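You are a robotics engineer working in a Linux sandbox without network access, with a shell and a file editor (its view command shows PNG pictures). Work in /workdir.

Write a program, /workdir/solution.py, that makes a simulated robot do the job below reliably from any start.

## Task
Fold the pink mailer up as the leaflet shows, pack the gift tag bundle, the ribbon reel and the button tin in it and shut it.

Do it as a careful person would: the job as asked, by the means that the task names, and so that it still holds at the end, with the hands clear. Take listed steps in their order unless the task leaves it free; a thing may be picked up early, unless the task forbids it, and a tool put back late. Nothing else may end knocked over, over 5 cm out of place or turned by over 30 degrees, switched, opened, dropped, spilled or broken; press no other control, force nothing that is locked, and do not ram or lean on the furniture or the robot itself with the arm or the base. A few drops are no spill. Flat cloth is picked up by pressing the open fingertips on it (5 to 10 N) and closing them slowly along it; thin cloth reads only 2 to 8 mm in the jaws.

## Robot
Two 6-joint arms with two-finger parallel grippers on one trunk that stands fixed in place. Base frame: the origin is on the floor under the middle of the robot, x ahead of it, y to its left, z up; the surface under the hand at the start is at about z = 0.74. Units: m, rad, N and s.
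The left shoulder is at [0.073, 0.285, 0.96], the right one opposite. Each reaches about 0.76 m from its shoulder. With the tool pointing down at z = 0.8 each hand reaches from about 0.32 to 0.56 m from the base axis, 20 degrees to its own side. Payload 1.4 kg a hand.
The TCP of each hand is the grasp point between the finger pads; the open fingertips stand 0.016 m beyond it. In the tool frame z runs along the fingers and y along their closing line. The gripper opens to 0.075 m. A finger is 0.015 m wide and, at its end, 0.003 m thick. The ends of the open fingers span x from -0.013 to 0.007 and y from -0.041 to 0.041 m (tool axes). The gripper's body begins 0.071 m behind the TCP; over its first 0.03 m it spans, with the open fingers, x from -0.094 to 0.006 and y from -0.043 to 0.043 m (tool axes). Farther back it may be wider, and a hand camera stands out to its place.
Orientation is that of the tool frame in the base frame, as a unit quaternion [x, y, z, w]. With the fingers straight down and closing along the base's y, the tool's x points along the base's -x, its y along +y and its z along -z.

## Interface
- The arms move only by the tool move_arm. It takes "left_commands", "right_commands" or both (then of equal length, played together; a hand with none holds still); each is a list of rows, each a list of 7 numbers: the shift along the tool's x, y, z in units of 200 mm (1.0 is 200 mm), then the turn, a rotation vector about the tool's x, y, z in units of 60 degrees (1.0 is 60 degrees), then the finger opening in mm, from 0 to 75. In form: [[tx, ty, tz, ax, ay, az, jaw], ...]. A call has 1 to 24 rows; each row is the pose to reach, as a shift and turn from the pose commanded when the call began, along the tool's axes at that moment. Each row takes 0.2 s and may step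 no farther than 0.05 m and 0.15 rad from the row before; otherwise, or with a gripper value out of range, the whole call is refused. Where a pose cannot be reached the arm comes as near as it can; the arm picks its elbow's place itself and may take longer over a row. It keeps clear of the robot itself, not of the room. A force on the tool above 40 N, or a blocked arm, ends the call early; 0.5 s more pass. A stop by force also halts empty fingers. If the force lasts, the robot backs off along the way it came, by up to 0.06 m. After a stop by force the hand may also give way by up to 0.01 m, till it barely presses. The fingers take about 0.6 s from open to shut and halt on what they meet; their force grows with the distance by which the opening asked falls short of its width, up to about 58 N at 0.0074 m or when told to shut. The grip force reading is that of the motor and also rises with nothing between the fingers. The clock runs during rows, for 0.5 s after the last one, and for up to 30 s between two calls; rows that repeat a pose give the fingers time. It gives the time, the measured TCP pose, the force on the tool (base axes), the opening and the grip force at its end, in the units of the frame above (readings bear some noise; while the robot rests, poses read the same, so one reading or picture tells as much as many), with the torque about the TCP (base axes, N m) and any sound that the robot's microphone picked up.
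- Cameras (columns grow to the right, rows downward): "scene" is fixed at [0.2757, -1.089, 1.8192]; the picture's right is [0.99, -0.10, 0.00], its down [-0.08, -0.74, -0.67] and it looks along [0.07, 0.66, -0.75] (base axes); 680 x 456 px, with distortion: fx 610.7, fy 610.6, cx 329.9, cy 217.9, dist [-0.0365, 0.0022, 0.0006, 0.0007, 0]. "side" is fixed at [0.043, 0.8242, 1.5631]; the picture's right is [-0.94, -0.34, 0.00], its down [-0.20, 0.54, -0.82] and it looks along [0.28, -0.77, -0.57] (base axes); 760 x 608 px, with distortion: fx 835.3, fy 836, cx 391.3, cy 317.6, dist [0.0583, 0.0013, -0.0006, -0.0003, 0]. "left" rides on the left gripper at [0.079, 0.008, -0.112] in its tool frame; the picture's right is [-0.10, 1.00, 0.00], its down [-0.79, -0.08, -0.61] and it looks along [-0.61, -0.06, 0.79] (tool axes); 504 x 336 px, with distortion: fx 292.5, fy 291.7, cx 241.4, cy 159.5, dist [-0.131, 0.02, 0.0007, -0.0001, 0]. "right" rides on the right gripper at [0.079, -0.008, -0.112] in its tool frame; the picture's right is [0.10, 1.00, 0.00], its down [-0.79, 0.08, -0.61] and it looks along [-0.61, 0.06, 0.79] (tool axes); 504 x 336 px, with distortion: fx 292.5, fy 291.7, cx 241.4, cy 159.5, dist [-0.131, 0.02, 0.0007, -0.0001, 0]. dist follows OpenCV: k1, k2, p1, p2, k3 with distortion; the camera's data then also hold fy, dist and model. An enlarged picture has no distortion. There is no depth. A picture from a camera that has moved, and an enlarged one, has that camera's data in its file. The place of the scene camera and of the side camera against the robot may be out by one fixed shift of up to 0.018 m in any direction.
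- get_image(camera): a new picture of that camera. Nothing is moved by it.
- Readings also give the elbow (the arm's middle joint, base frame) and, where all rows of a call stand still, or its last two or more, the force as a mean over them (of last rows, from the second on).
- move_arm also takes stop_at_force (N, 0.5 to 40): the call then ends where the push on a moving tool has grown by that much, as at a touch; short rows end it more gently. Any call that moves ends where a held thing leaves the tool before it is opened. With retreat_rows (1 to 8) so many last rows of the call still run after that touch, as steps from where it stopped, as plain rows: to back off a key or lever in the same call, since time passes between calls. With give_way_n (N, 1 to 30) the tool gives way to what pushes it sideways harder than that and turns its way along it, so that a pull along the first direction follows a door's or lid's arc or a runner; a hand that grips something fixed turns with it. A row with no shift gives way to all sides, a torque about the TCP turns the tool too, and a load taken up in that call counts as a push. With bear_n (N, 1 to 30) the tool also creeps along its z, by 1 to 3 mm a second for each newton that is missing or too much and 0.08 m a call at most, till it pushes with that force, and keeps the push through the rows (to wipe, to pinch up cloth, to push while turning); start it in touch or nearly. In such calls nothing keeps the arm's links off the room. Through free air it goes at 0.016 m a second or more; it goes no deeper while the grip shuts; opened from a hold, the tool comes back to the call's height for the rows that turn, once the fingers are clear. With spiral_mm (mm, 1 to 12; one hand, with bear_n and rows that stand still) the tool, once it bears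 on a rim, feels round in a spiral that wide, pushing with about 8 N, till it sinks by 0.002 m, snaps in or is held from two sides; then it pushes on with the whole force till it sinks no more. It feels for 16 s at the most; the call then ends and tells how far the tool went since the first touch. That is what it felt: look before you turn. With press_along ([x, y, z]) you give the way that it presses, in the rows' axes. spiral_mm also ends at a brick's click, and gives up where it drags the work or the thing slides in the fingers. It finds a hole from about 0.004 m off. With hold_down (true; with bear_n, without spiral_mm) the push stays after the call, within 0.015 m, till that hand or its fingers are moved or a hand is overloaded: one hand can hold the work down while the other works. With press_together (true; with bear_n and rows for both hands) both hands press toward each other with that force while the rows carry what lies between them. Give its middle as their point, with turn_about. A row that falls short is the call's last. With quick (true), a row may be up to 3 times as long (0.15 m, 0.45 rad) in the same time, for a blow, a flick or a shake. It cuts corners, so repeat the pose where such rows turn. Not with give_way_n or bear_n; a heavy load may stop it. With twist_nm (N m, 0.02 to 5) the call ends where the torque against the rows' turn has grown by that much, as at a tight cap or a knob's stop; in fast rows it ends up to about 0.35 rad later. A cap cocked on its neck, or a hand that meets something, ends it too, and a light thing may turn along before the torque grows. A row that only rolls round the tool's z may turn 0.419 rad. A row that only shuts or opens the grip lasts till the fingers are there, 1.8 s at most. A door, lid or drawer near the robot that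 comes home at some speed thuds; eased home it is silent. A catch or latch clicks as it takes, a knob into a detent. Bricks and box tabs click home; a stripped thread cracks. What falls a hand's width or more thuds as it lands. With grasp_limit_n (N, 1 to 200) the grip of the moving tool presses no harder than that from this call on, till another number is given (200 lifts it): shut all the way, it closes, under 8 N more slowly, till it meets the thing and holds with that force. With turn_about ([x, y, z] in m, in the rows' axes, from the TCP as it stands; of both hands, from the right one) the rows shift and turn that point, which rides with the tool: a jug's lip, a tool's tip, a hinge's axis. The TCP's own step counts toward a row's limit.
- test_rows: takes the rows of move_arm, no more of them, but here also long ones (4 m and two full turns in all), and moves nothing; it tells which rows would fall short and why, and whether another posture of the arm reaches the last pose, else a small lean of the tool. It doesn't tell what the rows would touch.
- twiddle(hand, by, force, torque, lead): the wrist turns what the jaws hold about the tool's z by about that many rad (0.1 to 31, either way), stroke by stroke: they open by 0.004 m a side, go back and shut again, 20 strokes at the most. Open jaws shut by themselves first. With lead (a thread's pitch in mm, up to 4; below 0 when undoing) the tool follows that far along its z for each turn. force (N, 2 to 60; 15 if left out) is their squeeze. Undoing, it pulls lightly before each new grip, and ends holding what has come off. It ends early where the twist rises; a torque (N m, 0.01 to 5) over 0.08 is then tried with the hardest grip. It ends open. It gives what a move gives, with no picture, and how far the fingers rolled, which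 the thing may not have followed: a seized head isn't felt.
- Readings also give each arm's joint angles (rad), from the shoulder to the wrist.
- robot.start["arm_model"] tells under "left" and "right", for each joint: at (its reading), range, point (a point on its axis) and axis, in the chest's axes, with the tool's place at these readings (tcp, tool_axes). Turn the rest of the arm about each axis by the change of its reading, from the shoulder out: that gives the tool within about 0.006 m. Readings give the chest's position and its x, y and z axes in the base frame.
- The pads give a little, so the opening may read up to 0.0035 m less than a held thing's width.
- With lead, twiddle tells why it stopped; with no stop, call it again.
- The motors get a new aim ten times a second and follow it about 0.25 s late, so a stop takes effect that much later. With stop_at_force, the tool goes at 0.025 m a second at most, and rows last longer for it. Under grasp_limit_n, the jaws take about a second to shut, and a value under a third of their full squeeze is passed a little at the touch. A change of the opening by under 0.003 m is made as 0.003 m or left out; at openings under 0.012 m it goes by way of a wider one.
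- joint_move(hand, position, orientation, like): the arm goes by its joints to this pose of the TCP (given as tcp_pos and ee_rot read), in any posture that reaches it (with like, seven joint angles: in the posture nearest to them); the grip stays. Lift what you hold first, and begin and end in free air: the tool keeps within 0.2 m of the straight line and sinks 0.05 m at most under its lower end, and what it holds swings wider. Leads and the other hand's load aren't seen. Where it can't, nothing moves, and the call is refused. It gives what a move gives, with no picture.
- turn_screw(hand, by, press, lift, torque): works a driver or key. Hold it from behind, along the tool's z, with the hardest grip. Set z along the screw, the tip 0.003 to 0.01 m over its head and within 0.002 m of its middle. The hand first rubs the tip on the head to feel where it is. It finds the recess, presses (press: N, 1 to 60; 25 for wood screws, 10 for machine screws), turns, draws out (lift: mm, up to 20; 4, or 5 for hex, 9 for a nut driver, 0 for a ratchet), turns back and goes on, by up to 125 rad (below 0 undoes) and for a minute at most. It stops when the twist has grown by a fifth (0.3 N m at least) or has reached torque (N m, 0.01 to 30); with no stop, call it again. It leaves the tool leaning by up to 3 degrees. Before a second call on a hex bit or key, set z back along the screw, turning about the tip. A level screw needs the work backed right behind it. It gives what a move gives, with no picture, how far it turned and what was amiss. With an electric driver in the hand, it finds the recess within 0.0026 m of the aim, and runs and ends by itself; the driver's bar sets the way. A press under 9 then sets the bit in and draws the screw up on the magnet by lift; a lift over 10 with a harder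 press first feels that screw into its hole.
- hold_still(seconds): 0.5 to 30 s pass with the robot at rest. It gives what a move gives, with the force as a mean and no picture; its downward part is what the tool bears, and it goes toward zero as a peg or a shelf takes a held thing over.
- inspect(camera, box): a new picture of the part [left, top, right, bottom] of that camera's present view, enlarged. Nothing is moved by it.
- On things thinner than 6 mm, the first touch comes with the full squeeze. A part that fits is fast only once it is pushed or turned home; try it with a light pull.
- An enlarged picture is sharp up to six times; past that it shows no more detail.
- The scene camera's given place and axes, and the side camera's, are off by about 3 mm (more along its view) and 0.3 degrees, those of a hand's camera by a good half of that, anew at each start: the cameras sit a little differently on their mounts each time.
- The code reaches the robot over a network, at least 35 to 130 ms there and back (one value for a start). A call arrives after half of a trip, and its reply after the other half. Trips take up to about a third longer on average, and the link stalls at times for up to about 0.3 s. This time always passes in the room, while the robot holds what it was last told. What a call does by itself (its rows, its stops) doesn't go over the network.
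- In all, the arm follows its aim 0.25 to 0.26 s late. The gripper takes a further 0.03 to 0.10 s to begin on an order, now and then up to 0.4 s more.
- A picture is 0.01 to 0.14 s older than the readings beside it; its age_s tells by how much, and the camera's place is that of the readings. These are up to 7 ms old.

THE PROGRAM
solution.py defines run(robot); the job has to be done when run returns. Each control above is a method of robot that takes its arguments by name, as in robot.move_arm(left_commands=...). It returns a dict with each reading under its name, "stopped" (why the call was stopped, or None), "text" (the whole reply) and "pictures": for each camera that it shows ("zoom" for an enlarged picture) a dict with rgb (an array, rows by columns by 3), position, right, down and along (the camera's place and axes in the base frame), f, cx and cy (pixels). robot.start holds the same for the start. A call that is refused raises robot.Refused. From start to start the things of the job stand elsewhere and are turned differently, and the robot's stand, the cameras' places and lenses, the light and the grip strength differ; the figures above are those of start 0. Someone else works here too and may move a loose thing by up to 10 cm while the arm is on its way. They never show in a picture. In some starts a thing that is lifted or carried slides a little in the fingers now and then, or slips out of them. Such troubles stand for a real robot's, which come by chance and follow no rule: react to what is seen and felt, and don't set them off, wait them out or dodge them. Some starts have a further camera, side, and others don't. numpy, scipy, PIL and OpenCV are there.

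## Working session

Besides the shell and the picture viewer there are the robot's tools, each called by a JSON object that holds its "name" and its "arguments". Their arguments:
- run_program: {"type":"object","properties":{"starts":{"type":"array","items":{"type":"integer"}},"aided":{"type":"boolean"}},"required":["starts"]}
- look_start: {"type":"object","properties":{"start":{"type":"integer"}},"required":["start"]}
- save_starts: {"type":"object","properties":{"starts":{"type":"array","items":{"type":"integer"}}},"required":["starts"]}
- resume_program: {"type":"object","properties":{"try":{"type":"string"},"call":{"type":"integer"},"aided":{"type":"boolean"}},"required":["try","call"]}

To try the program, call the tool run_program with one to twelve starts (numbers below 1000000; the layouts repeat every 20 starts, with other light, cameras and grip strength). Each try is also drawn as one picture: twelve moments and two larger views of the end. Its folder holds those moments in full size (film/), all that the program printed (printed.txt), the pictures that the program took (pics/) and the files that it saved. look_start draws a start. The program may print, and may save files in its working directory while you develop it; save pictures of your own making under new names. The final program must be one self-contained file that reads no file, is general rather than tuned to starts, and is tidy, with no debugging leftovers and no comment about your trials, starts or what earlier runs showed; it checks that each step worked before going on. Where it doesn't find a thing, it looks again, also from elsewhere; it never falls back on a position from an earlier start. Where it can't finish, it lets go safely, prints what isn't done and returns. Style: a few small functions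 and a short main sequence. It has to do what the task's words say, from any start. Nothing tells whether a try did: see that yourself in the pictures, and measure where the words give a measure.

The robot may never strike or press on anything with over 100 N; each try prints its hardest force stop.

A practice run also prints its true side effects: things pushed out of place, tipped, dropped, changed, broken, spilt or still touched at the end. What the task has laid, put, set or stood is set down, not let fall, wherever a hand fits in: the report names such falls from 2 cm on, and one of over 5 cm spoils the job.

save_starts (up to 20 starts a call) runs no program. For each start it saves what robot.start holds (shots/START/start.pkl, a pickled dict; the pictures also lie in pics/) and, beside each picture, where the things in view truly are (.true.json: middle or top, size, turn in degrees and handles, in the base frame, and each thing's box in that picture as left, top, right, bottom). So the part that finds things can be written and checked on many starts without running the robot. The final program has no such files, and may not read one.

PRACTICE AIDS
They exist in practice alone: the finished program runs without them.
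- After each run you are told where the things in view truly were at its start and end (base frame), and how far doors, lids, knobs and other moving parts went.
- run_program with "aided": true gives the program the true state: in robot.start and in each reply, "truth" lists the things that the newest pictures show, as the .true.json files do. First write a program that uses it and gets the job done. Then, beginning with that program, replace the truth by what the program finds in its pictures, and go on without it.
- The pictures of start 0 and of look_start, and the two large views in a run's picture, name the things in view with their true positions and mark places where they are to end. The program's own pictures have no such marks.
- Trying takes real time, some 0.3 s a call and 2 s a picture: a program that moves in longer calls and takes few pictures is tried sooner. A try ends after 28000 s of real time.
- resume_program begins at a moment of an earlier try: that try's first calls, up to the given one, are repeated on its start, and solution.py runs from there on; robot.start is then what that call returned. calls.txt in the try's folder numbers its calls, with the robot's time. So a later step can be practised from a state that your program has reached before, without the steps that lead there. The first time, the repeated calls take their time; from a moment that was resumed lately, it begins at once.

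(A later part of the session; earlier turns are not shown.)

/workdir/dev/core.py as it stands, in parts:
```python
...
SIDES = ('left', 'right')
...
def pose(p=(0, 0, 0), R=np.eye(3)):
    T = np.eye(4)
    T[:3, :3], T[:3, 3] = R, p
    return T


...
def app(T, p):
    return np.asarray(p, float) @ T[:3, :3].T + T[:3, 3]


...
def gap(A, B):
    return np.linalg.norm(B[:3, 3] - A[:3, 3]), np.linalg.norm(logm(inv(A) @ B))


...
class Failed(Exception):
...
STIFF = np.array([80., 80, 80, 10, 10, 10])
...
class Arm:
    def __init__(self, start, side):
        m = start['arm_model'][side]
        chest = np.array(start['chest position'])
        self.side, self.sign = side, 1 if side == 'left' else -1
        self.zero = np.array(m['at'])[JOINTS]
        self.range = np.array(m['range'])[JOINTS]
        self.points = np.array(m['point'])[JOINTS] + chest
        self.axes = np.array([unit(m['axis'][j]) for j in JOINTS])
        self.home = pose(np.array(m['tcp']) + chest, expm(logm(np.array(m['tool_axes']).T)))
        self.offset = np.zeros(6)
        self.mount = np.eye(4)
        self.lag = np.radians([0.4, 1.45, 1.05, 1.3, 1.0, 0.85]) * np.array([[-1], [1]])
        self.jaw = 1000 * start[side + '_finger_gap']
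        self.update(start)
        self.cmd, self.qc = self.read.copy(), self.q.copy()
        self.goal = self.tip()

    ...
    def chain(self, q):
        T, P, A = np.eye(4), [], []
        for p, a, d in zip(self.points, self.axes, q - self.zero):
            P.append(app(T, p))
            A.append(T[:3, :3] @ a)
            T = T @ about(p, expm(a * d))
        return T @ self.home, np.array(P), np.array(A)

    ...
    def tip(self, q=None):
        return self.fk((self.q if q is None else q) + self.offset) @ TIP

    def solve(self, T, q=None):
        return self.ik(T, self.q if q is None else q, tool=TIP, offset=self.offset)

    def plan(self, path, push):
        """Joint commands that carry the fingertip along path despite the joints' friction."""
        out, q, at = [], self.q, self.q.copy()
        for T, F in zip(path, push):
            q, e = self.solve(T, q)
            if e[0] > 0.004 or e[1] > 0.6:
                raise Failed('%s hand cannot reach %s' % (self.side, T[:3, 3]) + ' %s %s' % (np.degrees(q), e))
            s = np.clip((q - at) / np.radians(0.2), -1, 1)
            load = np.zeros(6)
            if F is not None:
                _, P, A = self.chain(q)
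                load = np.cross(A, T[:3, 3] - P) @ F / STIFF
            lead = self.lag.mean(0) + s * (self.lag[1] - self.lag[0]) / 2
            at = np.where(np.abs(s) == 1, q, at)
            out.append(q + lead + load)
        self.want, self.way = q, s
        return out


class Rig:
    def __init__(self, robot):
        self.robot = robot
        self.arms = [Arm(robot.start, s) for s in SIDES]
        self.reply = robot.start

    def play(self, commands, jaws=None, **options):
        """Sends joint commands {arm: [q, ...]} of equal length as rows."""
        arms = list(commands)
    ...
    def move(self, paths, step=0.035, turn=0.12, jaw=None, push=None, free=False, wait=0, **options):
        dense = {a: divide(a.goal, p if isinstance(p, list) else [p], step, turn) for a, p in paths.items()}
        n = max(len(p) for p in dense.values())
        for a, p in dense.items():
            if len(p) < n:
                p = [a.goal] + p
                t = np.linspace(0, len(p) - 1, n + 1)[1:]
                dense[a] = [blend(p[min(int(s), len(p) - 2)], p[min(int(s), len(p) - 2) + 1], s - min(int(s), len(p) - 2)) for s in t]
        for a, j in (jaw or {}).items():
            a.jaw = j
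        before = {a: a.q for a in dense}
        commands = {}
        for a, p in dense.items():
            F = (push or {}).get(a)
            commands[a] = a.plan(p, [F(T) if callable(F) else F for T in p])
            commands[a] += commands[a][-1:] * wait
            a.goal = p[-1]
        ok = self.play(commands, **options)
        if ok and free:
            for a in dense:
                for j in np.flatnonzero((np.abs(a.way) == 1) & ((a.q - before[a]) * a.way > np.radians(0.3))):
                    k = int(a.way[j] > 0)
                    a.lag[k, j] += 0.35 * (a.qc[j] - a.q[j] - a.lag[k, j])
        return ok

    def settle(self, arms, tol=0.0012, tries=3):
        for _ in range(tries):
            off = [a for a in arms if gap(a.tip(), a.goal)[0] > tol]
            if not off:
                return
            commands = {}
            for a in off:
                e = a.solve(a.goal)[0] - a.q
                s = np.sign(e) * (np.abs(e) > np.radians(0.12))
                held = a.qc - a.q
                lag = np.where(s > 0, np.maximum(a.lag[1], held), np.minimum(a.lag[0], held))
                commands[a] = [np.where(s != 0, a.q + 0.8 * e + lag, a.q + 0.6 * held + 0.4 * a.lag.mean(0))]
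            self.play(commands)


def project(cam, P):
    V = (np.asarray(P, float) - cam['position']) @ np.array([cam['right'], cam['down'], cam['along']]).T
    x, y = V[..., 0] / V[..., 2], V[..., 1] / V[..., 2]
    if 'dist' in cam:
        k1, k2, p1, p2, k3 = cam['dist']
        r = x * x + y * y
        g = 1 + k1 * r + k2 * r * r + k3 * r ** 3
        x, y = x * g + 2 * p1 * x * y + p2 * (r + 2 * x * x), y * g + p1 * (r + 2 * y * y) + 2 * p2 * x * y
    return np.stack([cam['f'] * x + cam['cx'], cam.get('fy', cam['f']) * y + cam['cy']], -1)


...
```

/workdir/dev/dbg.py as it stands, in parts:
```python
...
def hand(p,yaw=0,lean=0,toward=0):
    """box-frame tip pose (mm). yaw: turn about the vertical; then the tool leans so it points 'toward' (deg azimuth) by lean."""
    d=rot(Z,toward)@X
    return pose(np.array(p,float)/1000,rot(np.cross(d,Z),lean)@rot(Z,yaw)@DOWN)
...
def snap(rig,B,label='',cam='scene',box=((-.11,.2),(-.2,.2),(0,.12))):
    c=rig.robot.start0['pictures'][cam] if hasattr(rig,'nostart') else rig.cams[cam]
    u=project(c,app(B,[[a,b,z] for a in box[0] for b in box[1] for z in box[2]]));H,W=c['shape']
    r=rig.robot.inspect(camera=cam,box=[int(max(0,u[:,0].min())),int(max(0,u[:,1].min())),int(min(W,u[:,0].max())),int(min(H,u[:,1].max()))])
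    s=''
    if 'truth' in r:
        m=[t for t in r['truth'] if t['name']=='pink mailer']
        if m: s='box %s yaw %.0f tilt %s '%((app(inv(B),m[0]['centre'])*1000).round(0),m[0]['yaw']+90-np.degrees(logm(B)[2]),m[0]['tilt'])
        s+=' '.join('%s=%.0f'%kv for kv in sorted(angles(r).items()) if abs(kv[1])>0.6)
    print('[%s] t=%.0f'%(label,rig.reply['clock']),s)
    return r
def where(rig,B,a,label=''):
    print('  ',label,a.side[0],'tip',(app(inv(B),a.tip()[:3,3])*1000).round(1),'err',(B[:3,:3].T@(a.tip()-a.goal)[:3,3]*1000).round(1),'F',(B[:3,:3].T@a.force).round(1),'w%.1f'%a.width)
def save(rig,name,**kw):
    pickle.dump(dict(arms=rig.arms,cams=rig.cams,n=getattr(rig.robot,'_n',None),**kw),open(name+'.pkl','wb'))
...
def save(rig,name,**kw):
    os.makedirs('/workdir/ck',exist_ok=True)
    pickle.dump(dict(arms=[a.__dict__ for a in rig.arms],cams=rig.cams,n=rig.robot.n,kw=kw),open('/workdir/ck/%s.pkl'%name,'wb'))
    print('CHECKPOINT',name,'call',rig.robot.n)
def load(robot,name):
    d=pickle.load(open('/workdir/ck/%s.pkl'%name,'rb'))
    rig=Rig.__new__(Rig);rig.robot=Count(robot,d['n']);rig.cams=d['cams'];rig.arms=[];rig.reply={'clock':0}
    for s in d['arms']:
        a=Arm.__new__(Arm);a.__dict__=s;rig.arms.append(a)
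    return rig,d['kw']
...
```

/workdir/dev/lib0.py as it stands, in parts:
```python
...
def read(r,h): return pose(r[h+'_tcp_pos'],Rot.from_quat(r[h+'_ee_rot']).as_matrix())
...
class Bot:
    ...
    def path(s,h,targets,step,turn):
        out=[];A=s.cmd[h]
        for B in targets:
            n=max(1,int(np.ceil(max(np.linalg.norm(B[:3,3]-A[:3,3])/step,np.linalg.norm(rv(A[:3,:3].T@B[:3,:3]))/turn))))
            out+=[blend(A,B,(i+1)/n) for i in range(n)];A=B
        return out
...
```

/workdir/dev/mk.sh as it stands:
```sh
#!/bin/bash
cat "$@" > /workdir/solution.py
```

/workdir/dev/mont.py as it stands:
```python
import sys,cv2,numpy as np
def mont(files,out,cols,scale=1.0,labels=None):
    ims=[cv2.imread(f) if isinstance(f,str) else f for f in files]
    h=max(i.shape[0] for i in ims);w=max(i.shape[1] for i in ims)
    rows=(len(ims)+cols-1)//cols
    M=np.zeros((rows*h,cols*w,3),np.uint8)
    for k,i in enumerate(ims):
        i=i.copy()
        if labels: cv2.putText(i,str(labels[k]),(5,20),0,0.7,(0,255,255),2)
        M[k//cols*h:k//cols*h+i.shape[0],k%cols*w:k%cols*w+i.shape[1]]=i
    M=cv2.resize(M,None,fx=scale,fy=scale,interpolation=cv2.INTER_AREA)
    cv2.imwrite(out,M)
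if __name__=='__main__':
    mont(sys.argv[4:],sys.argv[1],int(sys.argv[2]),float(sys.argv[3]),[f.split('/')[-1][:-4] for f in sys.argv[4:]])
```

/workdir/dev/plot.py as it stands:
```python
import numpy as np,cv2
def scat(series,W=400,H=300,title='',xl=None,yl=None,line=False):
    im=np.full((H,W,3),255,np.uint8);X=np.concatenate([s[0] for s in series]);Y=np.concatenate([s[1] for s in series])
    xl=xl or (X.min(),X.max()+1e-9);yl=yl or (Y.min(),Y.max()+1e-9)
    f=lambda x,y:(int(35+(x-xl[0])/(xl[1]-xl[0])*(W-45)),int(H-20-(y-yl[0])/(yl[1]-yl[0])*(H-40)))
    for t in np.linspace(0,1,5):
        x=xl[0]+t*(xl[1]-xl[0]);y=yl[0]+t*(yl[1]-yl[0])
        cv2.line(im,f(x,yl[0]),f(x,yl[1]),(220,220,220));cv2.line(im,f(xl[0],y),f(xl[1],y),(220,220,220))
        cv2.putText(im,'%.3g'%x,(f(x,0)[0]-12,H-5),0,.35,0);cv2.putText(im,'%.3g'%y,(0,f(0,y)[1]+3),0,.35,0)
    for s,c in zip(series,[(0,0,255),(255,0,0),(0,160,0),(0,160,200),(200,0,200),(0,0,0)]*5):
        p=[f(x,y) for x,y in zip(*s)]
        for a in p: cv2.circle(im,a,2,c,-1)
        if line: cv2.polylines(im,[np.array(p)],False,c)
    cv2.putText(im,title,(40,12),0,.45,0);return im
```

```bash
cd /workdir; cat > dev/a9.py <<'E'
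exec(open('dev/core.py').read())
import sys;sys.path.insert(0,'dev')
from plot import *;from mont import mont
def load(a,q):
    T,P,A=a.chain(q)
    pts=[(P[1]+P[2])/2,(P[2]+P[3])/2,(P[3]+P[4])/2,app(T,[-.044,0,-.11])];m=[1.47,0.98,0.47,0.95];first=[1,2,3,5]
    return np.array([sum(np.cross(A[j],p-P[j])[2]*9.81*mm for p,mm,f in zip(pts,m,first) if f>=j) for j in range(6)])
S=[]
for s in(9,12,14):
    m,log=pickle.load(open(f'runs/011_start{s}/e1.pkl','rb'));st=pickle.load(open(f'shots/{s}/start.pkl','rb'))
    for h in SIDES:
        a=Arm(st,h);L=[e for e in log if e['side']==h]
        S.append((np.array([load(a,e['q']) for e in L]),np.degrees([e['c']-e['q'] for e in L]),np.degrees([e['q']-e['q0'] for e in L]),np.array([e['n'] for e in L])))
ims=[]
for j in range(6):
    ims.append(scat([(g[abs(d[:,j])>.4,j] if j not in(0,) else d[abs(d[:,j])>.4,j],l[abs(d[:,j])>.4,j]) for g,l,d,n in S],W=600,H=400,title=f'J{j+1}',yl=(-2.5,2.5)))
    for g,l,d,n in S:
        k=abs(d[:,j])>.4;s=np.sign(d[k,j]);A=np.c_[s,s*abs(g[k,j]),g[k,j],s*0+1,s*(n[k]==2)];x=np.linalg.lstsq(np.r_[A,np.eye(5)*.1],np.r_[l[k,j],np.zeros(5)],rcond=None)[0]
        print(j+1,x,'%.2f'%(A@x-l[k,j]).std())
mont(ims,'v/a.png',3,1)
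E
python3 dev/a9.py
```

```text
1 [ 0.4   0.   -0.   -0.06 -0.01] 0.15
1 [ 0.4   0.    0.   -0.02 -0.06] 0.13
1 [ 0.4   0.   -0.    0.   -0.09] 0.13
1 [ 0.44  0.    0.    0.07 -0.08] 0.14
1 [ 0.37  0.   -0.    0.04  0.04] 0.14
1 [ 0.36  0.    0.   -0.08 -0.08] 0.15
2 [ 0.55  0.12  0.02 -0.08 -0.05] 0.21
2 [ 0.51  0.12 -0.   -0.24  0.02] 0.22
2 [-0.15  0.17 -0.05 -0.61  0.11] 0.25
2 [ 0.23  0.17  0.03  0.14 -0.06] 0.19
2 [0.62 0.09 0.1  0.58 0.08] 0.18
2 [ 0.62  0.12  0.04  0.06 -0.05] 0.22
3 [ 0.61  0.08  0.29  1.27 -0.15] 0.27
3 [-0.11  0.24  0.28  1.12  0.04] 0.29
3 [ 0.26  0.19 -0.11 -0.69 -0.18] 0.30
3 [ 1.17 -0.06  0.29  0.9  -0.11] 0.35
3 [ 0.29  0.14 -0.16 -0.92 -0.06] 0.30
3 [ 1.65 -0.12 -0.19 -1.08 -0.25] 0.30
4 [ 1.06  0.65  0.09 -0.15 -0.14] 0.52
4 [ 1.58 -0.14 -0.04 -0.09  0.11] 0.21
4 [ 1.65  0.07 -0.76 -0.17  0.01] 0.69
4 [ 1.49  0.09  0.06  0.04 -0.07] 0.28
4 [ 1.66 -0.1   0.23  0.1  -0.04] 0.23
4 [ 1.59 -0.35 -0.66 -0.32 -0.26] 0.55
5 [1.22 0.78 0.23 0.02 0.02] 0.19
5 [ 1.2   0.06  0.1  -0.06  0.05] 0.14
5 [ 1.16 -0.26  0.57  0.05  0.08] 0.19
5 [1.29 0.37 0.35 0.18 0.02] 0.18
5 [ 1.16  0.38 -0.02  0.03  0.01] 0.16
5 [ 1.17  0.22  0.34 -0.01  0.04] 0.18
6 [ 1.06 -0.01 -0.01 -0.07  0.12] 0.22
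6 [ 1.09 -0.03 -0.01 -0.    0.12] 0.19
6 [ 1.18  0.   -0.01 -0.02 -0.07] 0.21
6 [ 1.02  0.02 -0.05 -0.01  0.09] 0.19
6 [ 1.14 -0.01 -0.01  0.03  0.14] 0.22
6 [ 1.24 -0.   -0.    0.02  0.01] 0.21
```

View /workdir/v/a.png

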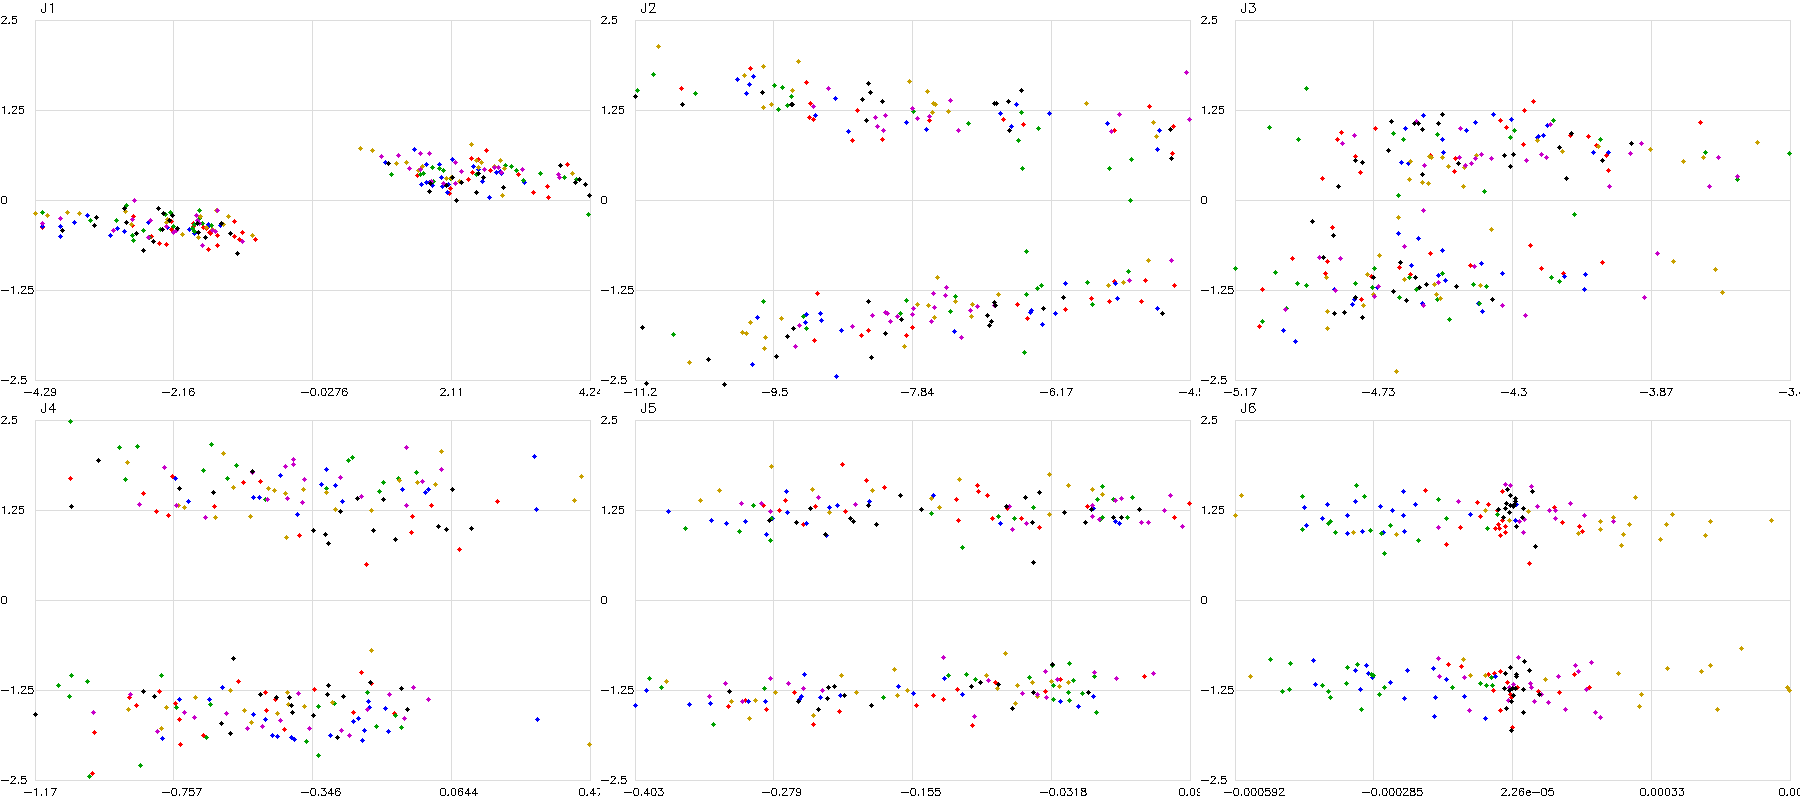

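```bash
cd /workdir; python3 - <<'E'
s=open('/workdir/dev/core.py').read()
s=s.replace("        self.lag = np.radians([0.4, 1.45, 1.05, 1.3, 1.0, 0.85]) * np.array([[-1], [1]])\n","        self.trim = np.zeros((2, 6))\n")
old=s[s.index("    def plan(self"):s.index("class Rig")]
new='''    def lag(self, q):
        """How far each joint trails its command, going down and going up; friction grows with the weight borne."""
        T, P, A = self.chain(q)
        places = [(P[1] + P[2]) / 2, (P[2] + P[3]) / 2, (P[3] + P[4]) / 2, app(T, [-.044, 0, -.11])]
        moments = [[np.cross(A[j], p - P[j])[2] * w for p, w in zip(places, (14.4, 9.6, 4.6, 9.3))][j - 1:] for j in (1, 2)]
        width = np.array([0.38, 0.43 + 0.125 * abs(sum(moments[0])), 0.4 + 0.125 * abs(sum(moments[1])), 1.45, 1.2, 1.05])
        return np.radians(np.array([-width, width]) + [0, -0.12, -0.14, 0, 0, 0]) + self.trim

    def plan(self, path, push):
        """Joint commands that carry the fingertip along path despite the joints' friction."""
        out, q, at = [], self.q, self.q.copy()
        for T, F in zip(path, push):
            q, e = self.solve(T, q)
            if e[0] > 0.004 or e[1] > 0.6:
                raise Failed('%s hand cannot reach %s' % (self.side, T[:3, 3]) + ' %s %s' % (np.degrees(q), e))
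            s = np.clip((q - at) / np.radians(0.35), -1, 1)
            load = np.zeros(6)
            if F is not None:
                _, P, A = self.chain(q)
                load = np.cross(A, T[:3, 3] - P) @ F / STIFF
            lag = self.lag(q)
            at = np.where(np.abs(s) == 1, q, at)
            out.append(q + lag.mean(0) + s * (lag[1] - lag[0]) / 2 + load)
        self.want, self.way = q, s
        return out


'''
s=s.replace(old,new)
s=s.replace("a.lag[k, j] += 0.35 * (a.qc[j] - a.q[j] - a.lag[k, j])","a.trim[k, j] += 0.15 * np.clip(a.qc[j] - a.q[j] - a.lag(a.q)[k, j], -0.01, 0.01)")
old=s[s.index("    def settle(self"):s.index("def project")]
new='''    def settle(self, arms, tol=0.0015, tries=3):
        for _ in range(tries):
            off = [a for a in arms if gap(a.tip(), a.goal)[0] > tol]
            if not off:
                return
            commands = {}
            for a in off:
                T, P, A = a.chain(a.q + a.offset)
                p = a.tip()[:3, 3]
                J = np.cross(A, p - P).T
                held, lag = a.qc - a.q, a.lag(a.q)
                e = a.solve(a.goal)[0] - a.q
                w = np.where(np.abs(e) > np.radians(0.2), 1, 0.05) * np.array([1, .6, .6, 1.5, 2, 0])
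                e = w * np.linalg.solve(J @ (J * w).T + 1e-5 * np.eye(3), a.goal[:3, 3] - p).dot(J)
                s = np.sign(e) * (np.abs(e) > np.radians(0.08))
                lead = np.where(s > 0, np.maximum(lag[1], held), np.minimum(lag[0], held))
                aim = np.where(s != 0, a.q + 0.75 * e + lead, a.q + 0.7 * held)
                commands[a] = [aim - 0.25 * s * np.abs(lead - held), aim]
            self.play(commands)


'''
s=s.replace(old,new)
open('/workdir/dev/core.py','w').write(s)
s=open('/workdir/dev/dbg.py').read()
s=s.replace("a=Arm.__new__(Arm);a.__dict__=s;","a=Arm.__new__(Arm);a.__dict__=s;s.setdefault('trim',np.zeros((2,6)));s.pop('lag',0);")
s=s.replace("""    c=rig.robot.start0['pictures'][cam] if hasattr(rig,'nostart') else rig.cams[cam]
    u=project(c,app(B,[[a,b,z] for a in box[0] for b in box[1] for z in box[2]]));H,W=c['shape']
    r=rig.robot.inspect(camera=cam,box=[int(max(0,u[:,0].min())),int(max(0,u[:,1].min())),int(min(W,u[:,0].max())),int(min(H,u[:,1].max()))])
""","""    if cam in SIDES: r=rig.robot.get_image(camera=cam)
    else:
        c=rig.cams[cam]
        u=project(c,app(B,[[a,b,z] for a in box[0] for b in box[1] for z in box[2]]));H,W=c['shape']
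        r=rig.robot.inspect(camera=cam,box=[int(max(0,u[:,0].min())),int(max(0,u[:,1].min())),int(min(W,u[:,0].max())),int(min(H,u[:,1].max()))])
""")
open('/workdir/dev/dbg.py','w').write(s)
E
cat > dev/e4.py <<'E'
def run(robot):
    rig,kw=load(robot,'cal1');B=kw['B'];L,R=rig.arms
    HL=lambda z:B@hand([-65,0,z],-50,20,-90)
    w=20
    FR=lambda v,z:B@hand([-72,v,z],0,25,90)@pose([0,w/2000,0])
    rig.move({L:HL(20),R:FR(-150,20)},jaw={L:0,R:w},free=True)
    where(rig,B,L);where(rig,B,R);rig.settle([L,R]);where(rig,B,L);where(rig,B,R)
    rig.move({L:HL(2),R:FR(-150,-1)},step=0.008);where(rig,B,L);where(rig,B,R)
    rig.move({L:HL(2)},push={L:-8*Z});where(rig,B,L)
    save(rig,'down1',B=B)
    bx=dict(cam='right')
    rig.move({R:FR(-138,-1)},step=0.003,push={R:B[:3,:3]@[0,3,-1]});where(rig,B,R)
    snap(rig,B,'edge',**bx)
    for ang in(8,20,35,50,65,80):
        r=47;c,s=np.cos(np.radians(ang)),np.sin(np.radians(ang))
        rig.move({R:FR(-90-r*c,1+r*s)},step=0.004,push={R:B[:3,:3]@[0,4*c,-4*s]});where(rig,B,R)
        snap(rig,B,ang,**bx)
    rig.move({R:FR(-150,60)})
    snap(rig,B,'rel',**bx)
E
dev/mk.sh dev/core.py dev/vis0.py dev/dbg.py dev/e4.py
```

```text
(no output)
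```

{"name": "resume_program", "arguments": {"try": "009_start1", "call": 9, "aided": true}}

```text
start 1: the program ran to its end; ended at 27 s after 22 calls; force stops 0; side effects: mailer front is still touched; picture: runs/012_start1/film.png
truly, at the start (base frame, m): pink mailer middle [0.405, -0.036, 0.741], turned -103.0 degrees; gift tag bundle middle [0.417, 0.226, 0.748], turned -166.0 degrees; pink mailer inside top [0.409, -0.037, 0.743], turned -103.0 degrees; ribbon reel middle [0.456, -0.34, 0.748], turned -132.0 degrees; button tin middle [0.591, -0.317, 0.748], turned 127.0 degrees; pink mailer front wall middle [0.329, -0.019, 0.741], turned to 0.0 degrees (shut 90.0, open 0.0); pink mailer right inner wall middle [0.366, -0.211, 0.741], turned to 0.0 degrees (shut 90.0, open 0.0); pink mailer left front ear middle [0.354, 0.09, 0.741], turned to -0.0 degrees (shut 90.0, open 0.0); pink mailer right wall top middle [0.372, -0.183, 0.741], turned to -0.0 degrees (shut 90.0, open 0.0); pink mailer right outer wall middle [0.379, -0.154, 0.741], turned to -0.0 degrees (shut 90.0, open 0.0); pink mailer right front ear middle [0.306, -0.129, 0.741], turned to -0.0 degrees (shut 90.0, open 0.0); pink mailer left outer wall middle [0.431, 0.081, 0.741], turned to -0.0 degrees (shut 90.0, open 0.0); pink mailer right back ear middle [0.455, -0.163, 0.741], turned to 0.0 degrees (shut 90.0, open 0.0); pink mailer left wall top middle [0.437, 0.11, 0.741], turned to -0.0 degrees (shut 90.0, open 0.0); pink mailer left inner wall middle [0.444, 0.138, 0.741], turned to -0.0 degrees (shut 90.0, open 0.0); pink mailer right lid wing middle [0.534, -0.169, 0.741], turned to 0.0 degrees (shut 90.0, open 0.0)
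truly, at the end (base frame, m): pink mailer middle [0.405, -0.036, 0.741], turned -103.0 degrees; gift tag bundle middle [0.417, 0.226, 0.748], turned -166.0 degrees; pink mailer inside top [0.409, -0.037, 0.743], turned -103.0 degrees; ribbon reel middle [0.456, -0.34, 0.748], turned -132.0 degrees; button tin middle [0.591, -0.317, 0.748], turned 127.0 degrees; pink mailer front wall middle [0.329, -0.019, 0.741], turned to 0.0 degrees (shut 90.0, open 0.0); pink mailer right front ear middle [0.306, -0.128, 0.742], turned to 1.3 degrees (shut 90.0, open 0.0); pink mailer right wall top middle [0.372, -0.182, 0.742], turned to -0.0 degrees (shut 90.0, open 0.0); pink mailer right outer wall middle [0.379, -0.153, 0.741], turned to 0.0 degrees (shut 90.0, open 0.0); pink mailer right inner wall middle [0.366, -0.21, 0.742], turned to -0.0 degrees (shut 90.0, open 0.0); pink mailer left front ear middle [0.355, 0.091, 0.742], turned to 0.0 degrees (shut 90.0, open 0.0); pink mailer left outer wall middle [0.431, 0.081, 0.741], turned to 0.0 degrees (shut 90.0, open 0.0); pink mailer back wall middle [0.481, -0.053, 0.741], turned to -0.0 degrees (shut 90.0, open 0.0); pink mailer left wall top middle [0.438, 0.111, 0.742], turned to -0.0 degrees (shut 90.0, open 0.0); pink mailer right back ear middle [0.455, -0.162, 0.742], turned to -0.0 degrees (shut 90.0, open 0.0); pink mailer left back ear middle [0.504, 0.057, 0.742], turned to 0.0 degrees (shut 90.0, open 0.0)
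truly, parts that move: pink mailer front wall turns from 90 (shut) to 0 (open) degrees: 0 at the start, 0 to 0 on the way, 0 at the end; pink mailer right inner wall turns from 90 (shut) to 0 (open) degrees: 0 at the start, 0 to 0 on the way, -0 at the end; pink mailer left front ear turns from 90 (shut) to 0 (open) degrees: -0 at the start, -0 to -0 on the way, 0 at the end; pink mailer right wall top turns from 90 (shut) to 0 (open) degrees: -0 at the start, -0 to -0 on the way, -0 at the end; pink mailer right outer wall turns from 90 (shut) to 0 (open) degrees: -0 at the start, -0 to -0 on the way, 0 at the end; pink mailer right front ear turns from 90 (shut) to 0 (open) degrees: -0 at the start, -0 to 1.5 on the way, 1.3 at the end; pink mailer left outer wall turns from 90 (shut) to 0 (open) degrees: -0 at the start, -0 to -0 on the way, 0 at the end; pink mailer right back ear turns from 90 (shut) to 0 (open) degrees: 0 at the start, 0 to 0 on the way, -0 at the end
    l tip [-69.5   0.1  16.3] err [-4.5  0.1 -3.7] F [ 5.3 -2.9 -1.2] w0.0
    r tip [ -72.6 -142.9   23. ] err [-0.6 -2.  -1.2] F [ 4.7  2.6 -3.2] w19.8
    l tip [-65.    0.8  19.6] err [ 0.   0.8 -0.4] F [-1.1  0.2 -4. ] w0.0
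    r tip [ -73.1 -142.3   24.4] err [-1.1 -1.3  0.2] F [ 4.   1.9 -5. ] w19.8
    l tip [-66.6  -1.    3.9] err [-1.6 -1.   1.9] F [ 0.8 -0.6  4.7] w0.0
    r tip [ -72.8 -140.5    5.4] err [-0.8  0.4  2.1] F [ 0.  -1.5  8.7] w19.6
    l tip [-65.9   1.    2.7] err [-0.9  1.   0.7] F [-7.1  2.7 12. ] w0.0
CHECKPOINT down1 call 15
    r tip [ -72.9 -137.7    5.2] err [-0.9 -8.7  2. ] F [ -3.6 -13.6  13.1] w20.2
[edge] t=17 box [0. 0. 1.] yaw -0 tilt 0 
    r tip [ -70.8 -125.5    9.9] err [ 1.2  2.  -1.9] F [ 0.6 -1.8 -4.6] w20.0
[8] t=18 box [0. 0. 1.] yaw -0 tilt 0 Rfrea=2
    r tip [ -66.  -117.7   22. ] err [6.  7.4 0.7] F [ 0.7 -0.9 -5.1] w19.8
[20] t=20 box [0. 0. 1.] yaw -0 tilt 0 Rfrea=1
    r tip [ -69.9 -113.5   32.2] err [ 2.1  5.9 -0. ] F [-0.1 -2.1 -5.5] w19.8
[35] t=21 box [0. 0. 1.] yaw -0 tilt 0 Rfrea=1
    r tip [ -72.9 -108.4   37.1] err [-0.9  2.8 -4.1] F [ 0.3 -0.4 -4.9] w19.8
[50] t=23 box [0. 0. 1.] yaw -0 tilt 0 Rfrea=1
    r tip [ -76.7 -102.8   42.1] err [-4.7 -2.  -5.7] F [ 0.6 -1.6 -4.4] w19.8
[65] t=24 box [0. 0. 1.] yaw -0 tilt 0 Rfrea=1
    r tip [-78.  -97.   42.8] err [-6.  -7.9 -8.7] F [-3.4 -3.6  0.3] w19.8
[80] t=26 box [0. 0. 1.] yaw -0 tilt 0 Rfrea=1
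[rel] t=27 box [0. 0. 1.] yaw -0 tilt 0 Rfrea=1
```

```bash
cd /workdir; d=$(ls -d runs/* | tail -1); head -8 $d/printed.txt | cut -c1-220; python3 dev/mont.py v/a.png 4 0.8 $(ls $d/pics/*right.png | tail -8)
```

```text
    l tip [-69.5   0.1  16.3] err [-4.5  0.1 -3.7] F [ 5.3 -2.9 -1.2] w0.0
    r tip [ -72.6 -142.9   23. ] err [-0.6 -2.  -1.2] F [ 4.7  2.6 -3.2] w19.8
    l tip [-65.    0.8  19.6] err [ 0.   0.8 -0.4] F [-1.1  0.2 -4. ] w0.0
    r tip [ -73.1 -142.3   24.4] err [-1.1 -1.3  0.2] F [ 4.   1.9 -5. ] w19.8
    l tip [-66.6  -1.    3.9] err [-1.6 -1.   1.9] F [ 0.8 -0.6  4.7] w0.0
    r tip [ -72.8 -140.5    5.4] err [-0.8  0.4  2.1] F [ 0.  -1.5  8.7] w19.6
    l tip [-65.9   1.    2.7] err [-0.9  1.   0.7] F [-7.1  2.7 12. ] w0.0
CHECKPOINT down1 call 15
```

View /workdir/v/a.png

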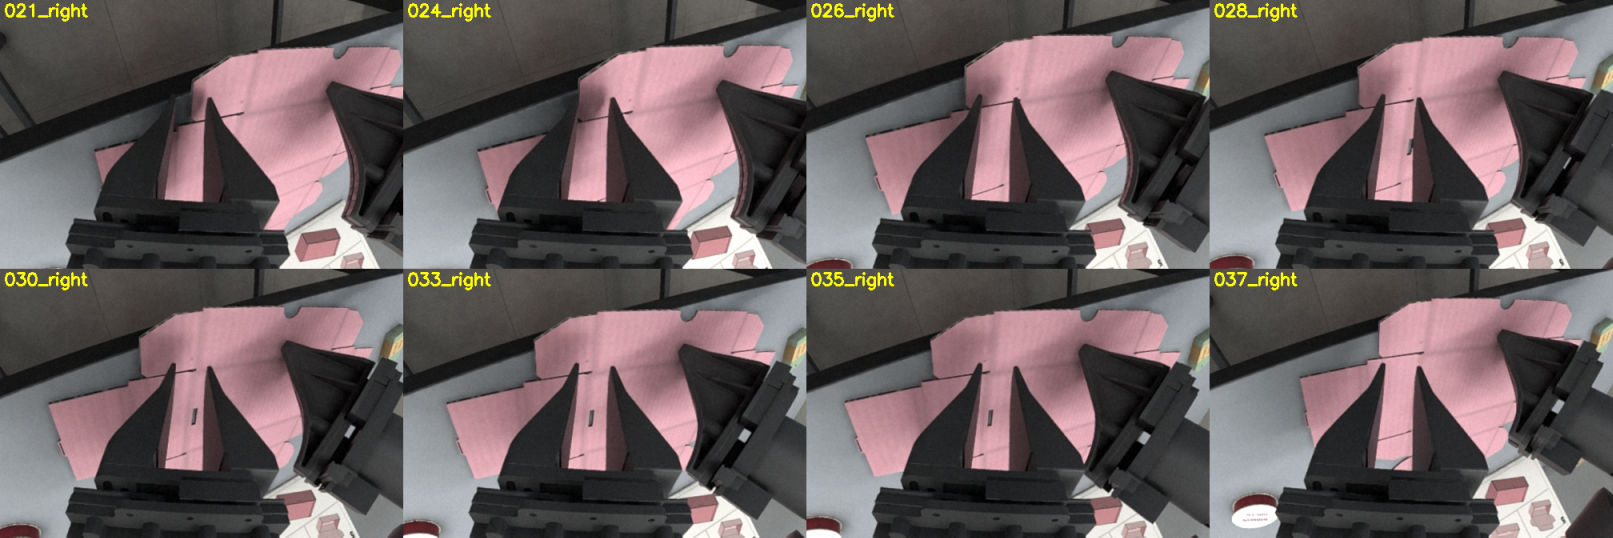

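```bash
cd /workdir; ls; ls dev runs ck
```

```text
ck
dev
pics
runs
shots
solution.py
start0
v
ck:
cal1.pkl
down1.pkl

dev:
a1.py
a2.py
a3.py
a4.py
a5.py
a6.py
a7.py
a8.py
a9.py
core.py
dbg.py
e1.py
e2.py
e3.py
e4.py
e5.py
e6.py
lib0.py
mk.sh
mont.py
plot.py
vis0.py

runs:
002_start0
003_start0
004_start19
005_start19
006_start8
007_start7
008_start11
009_start1
010_start1
011_start12
011_start14
011_start9
012_start1
```

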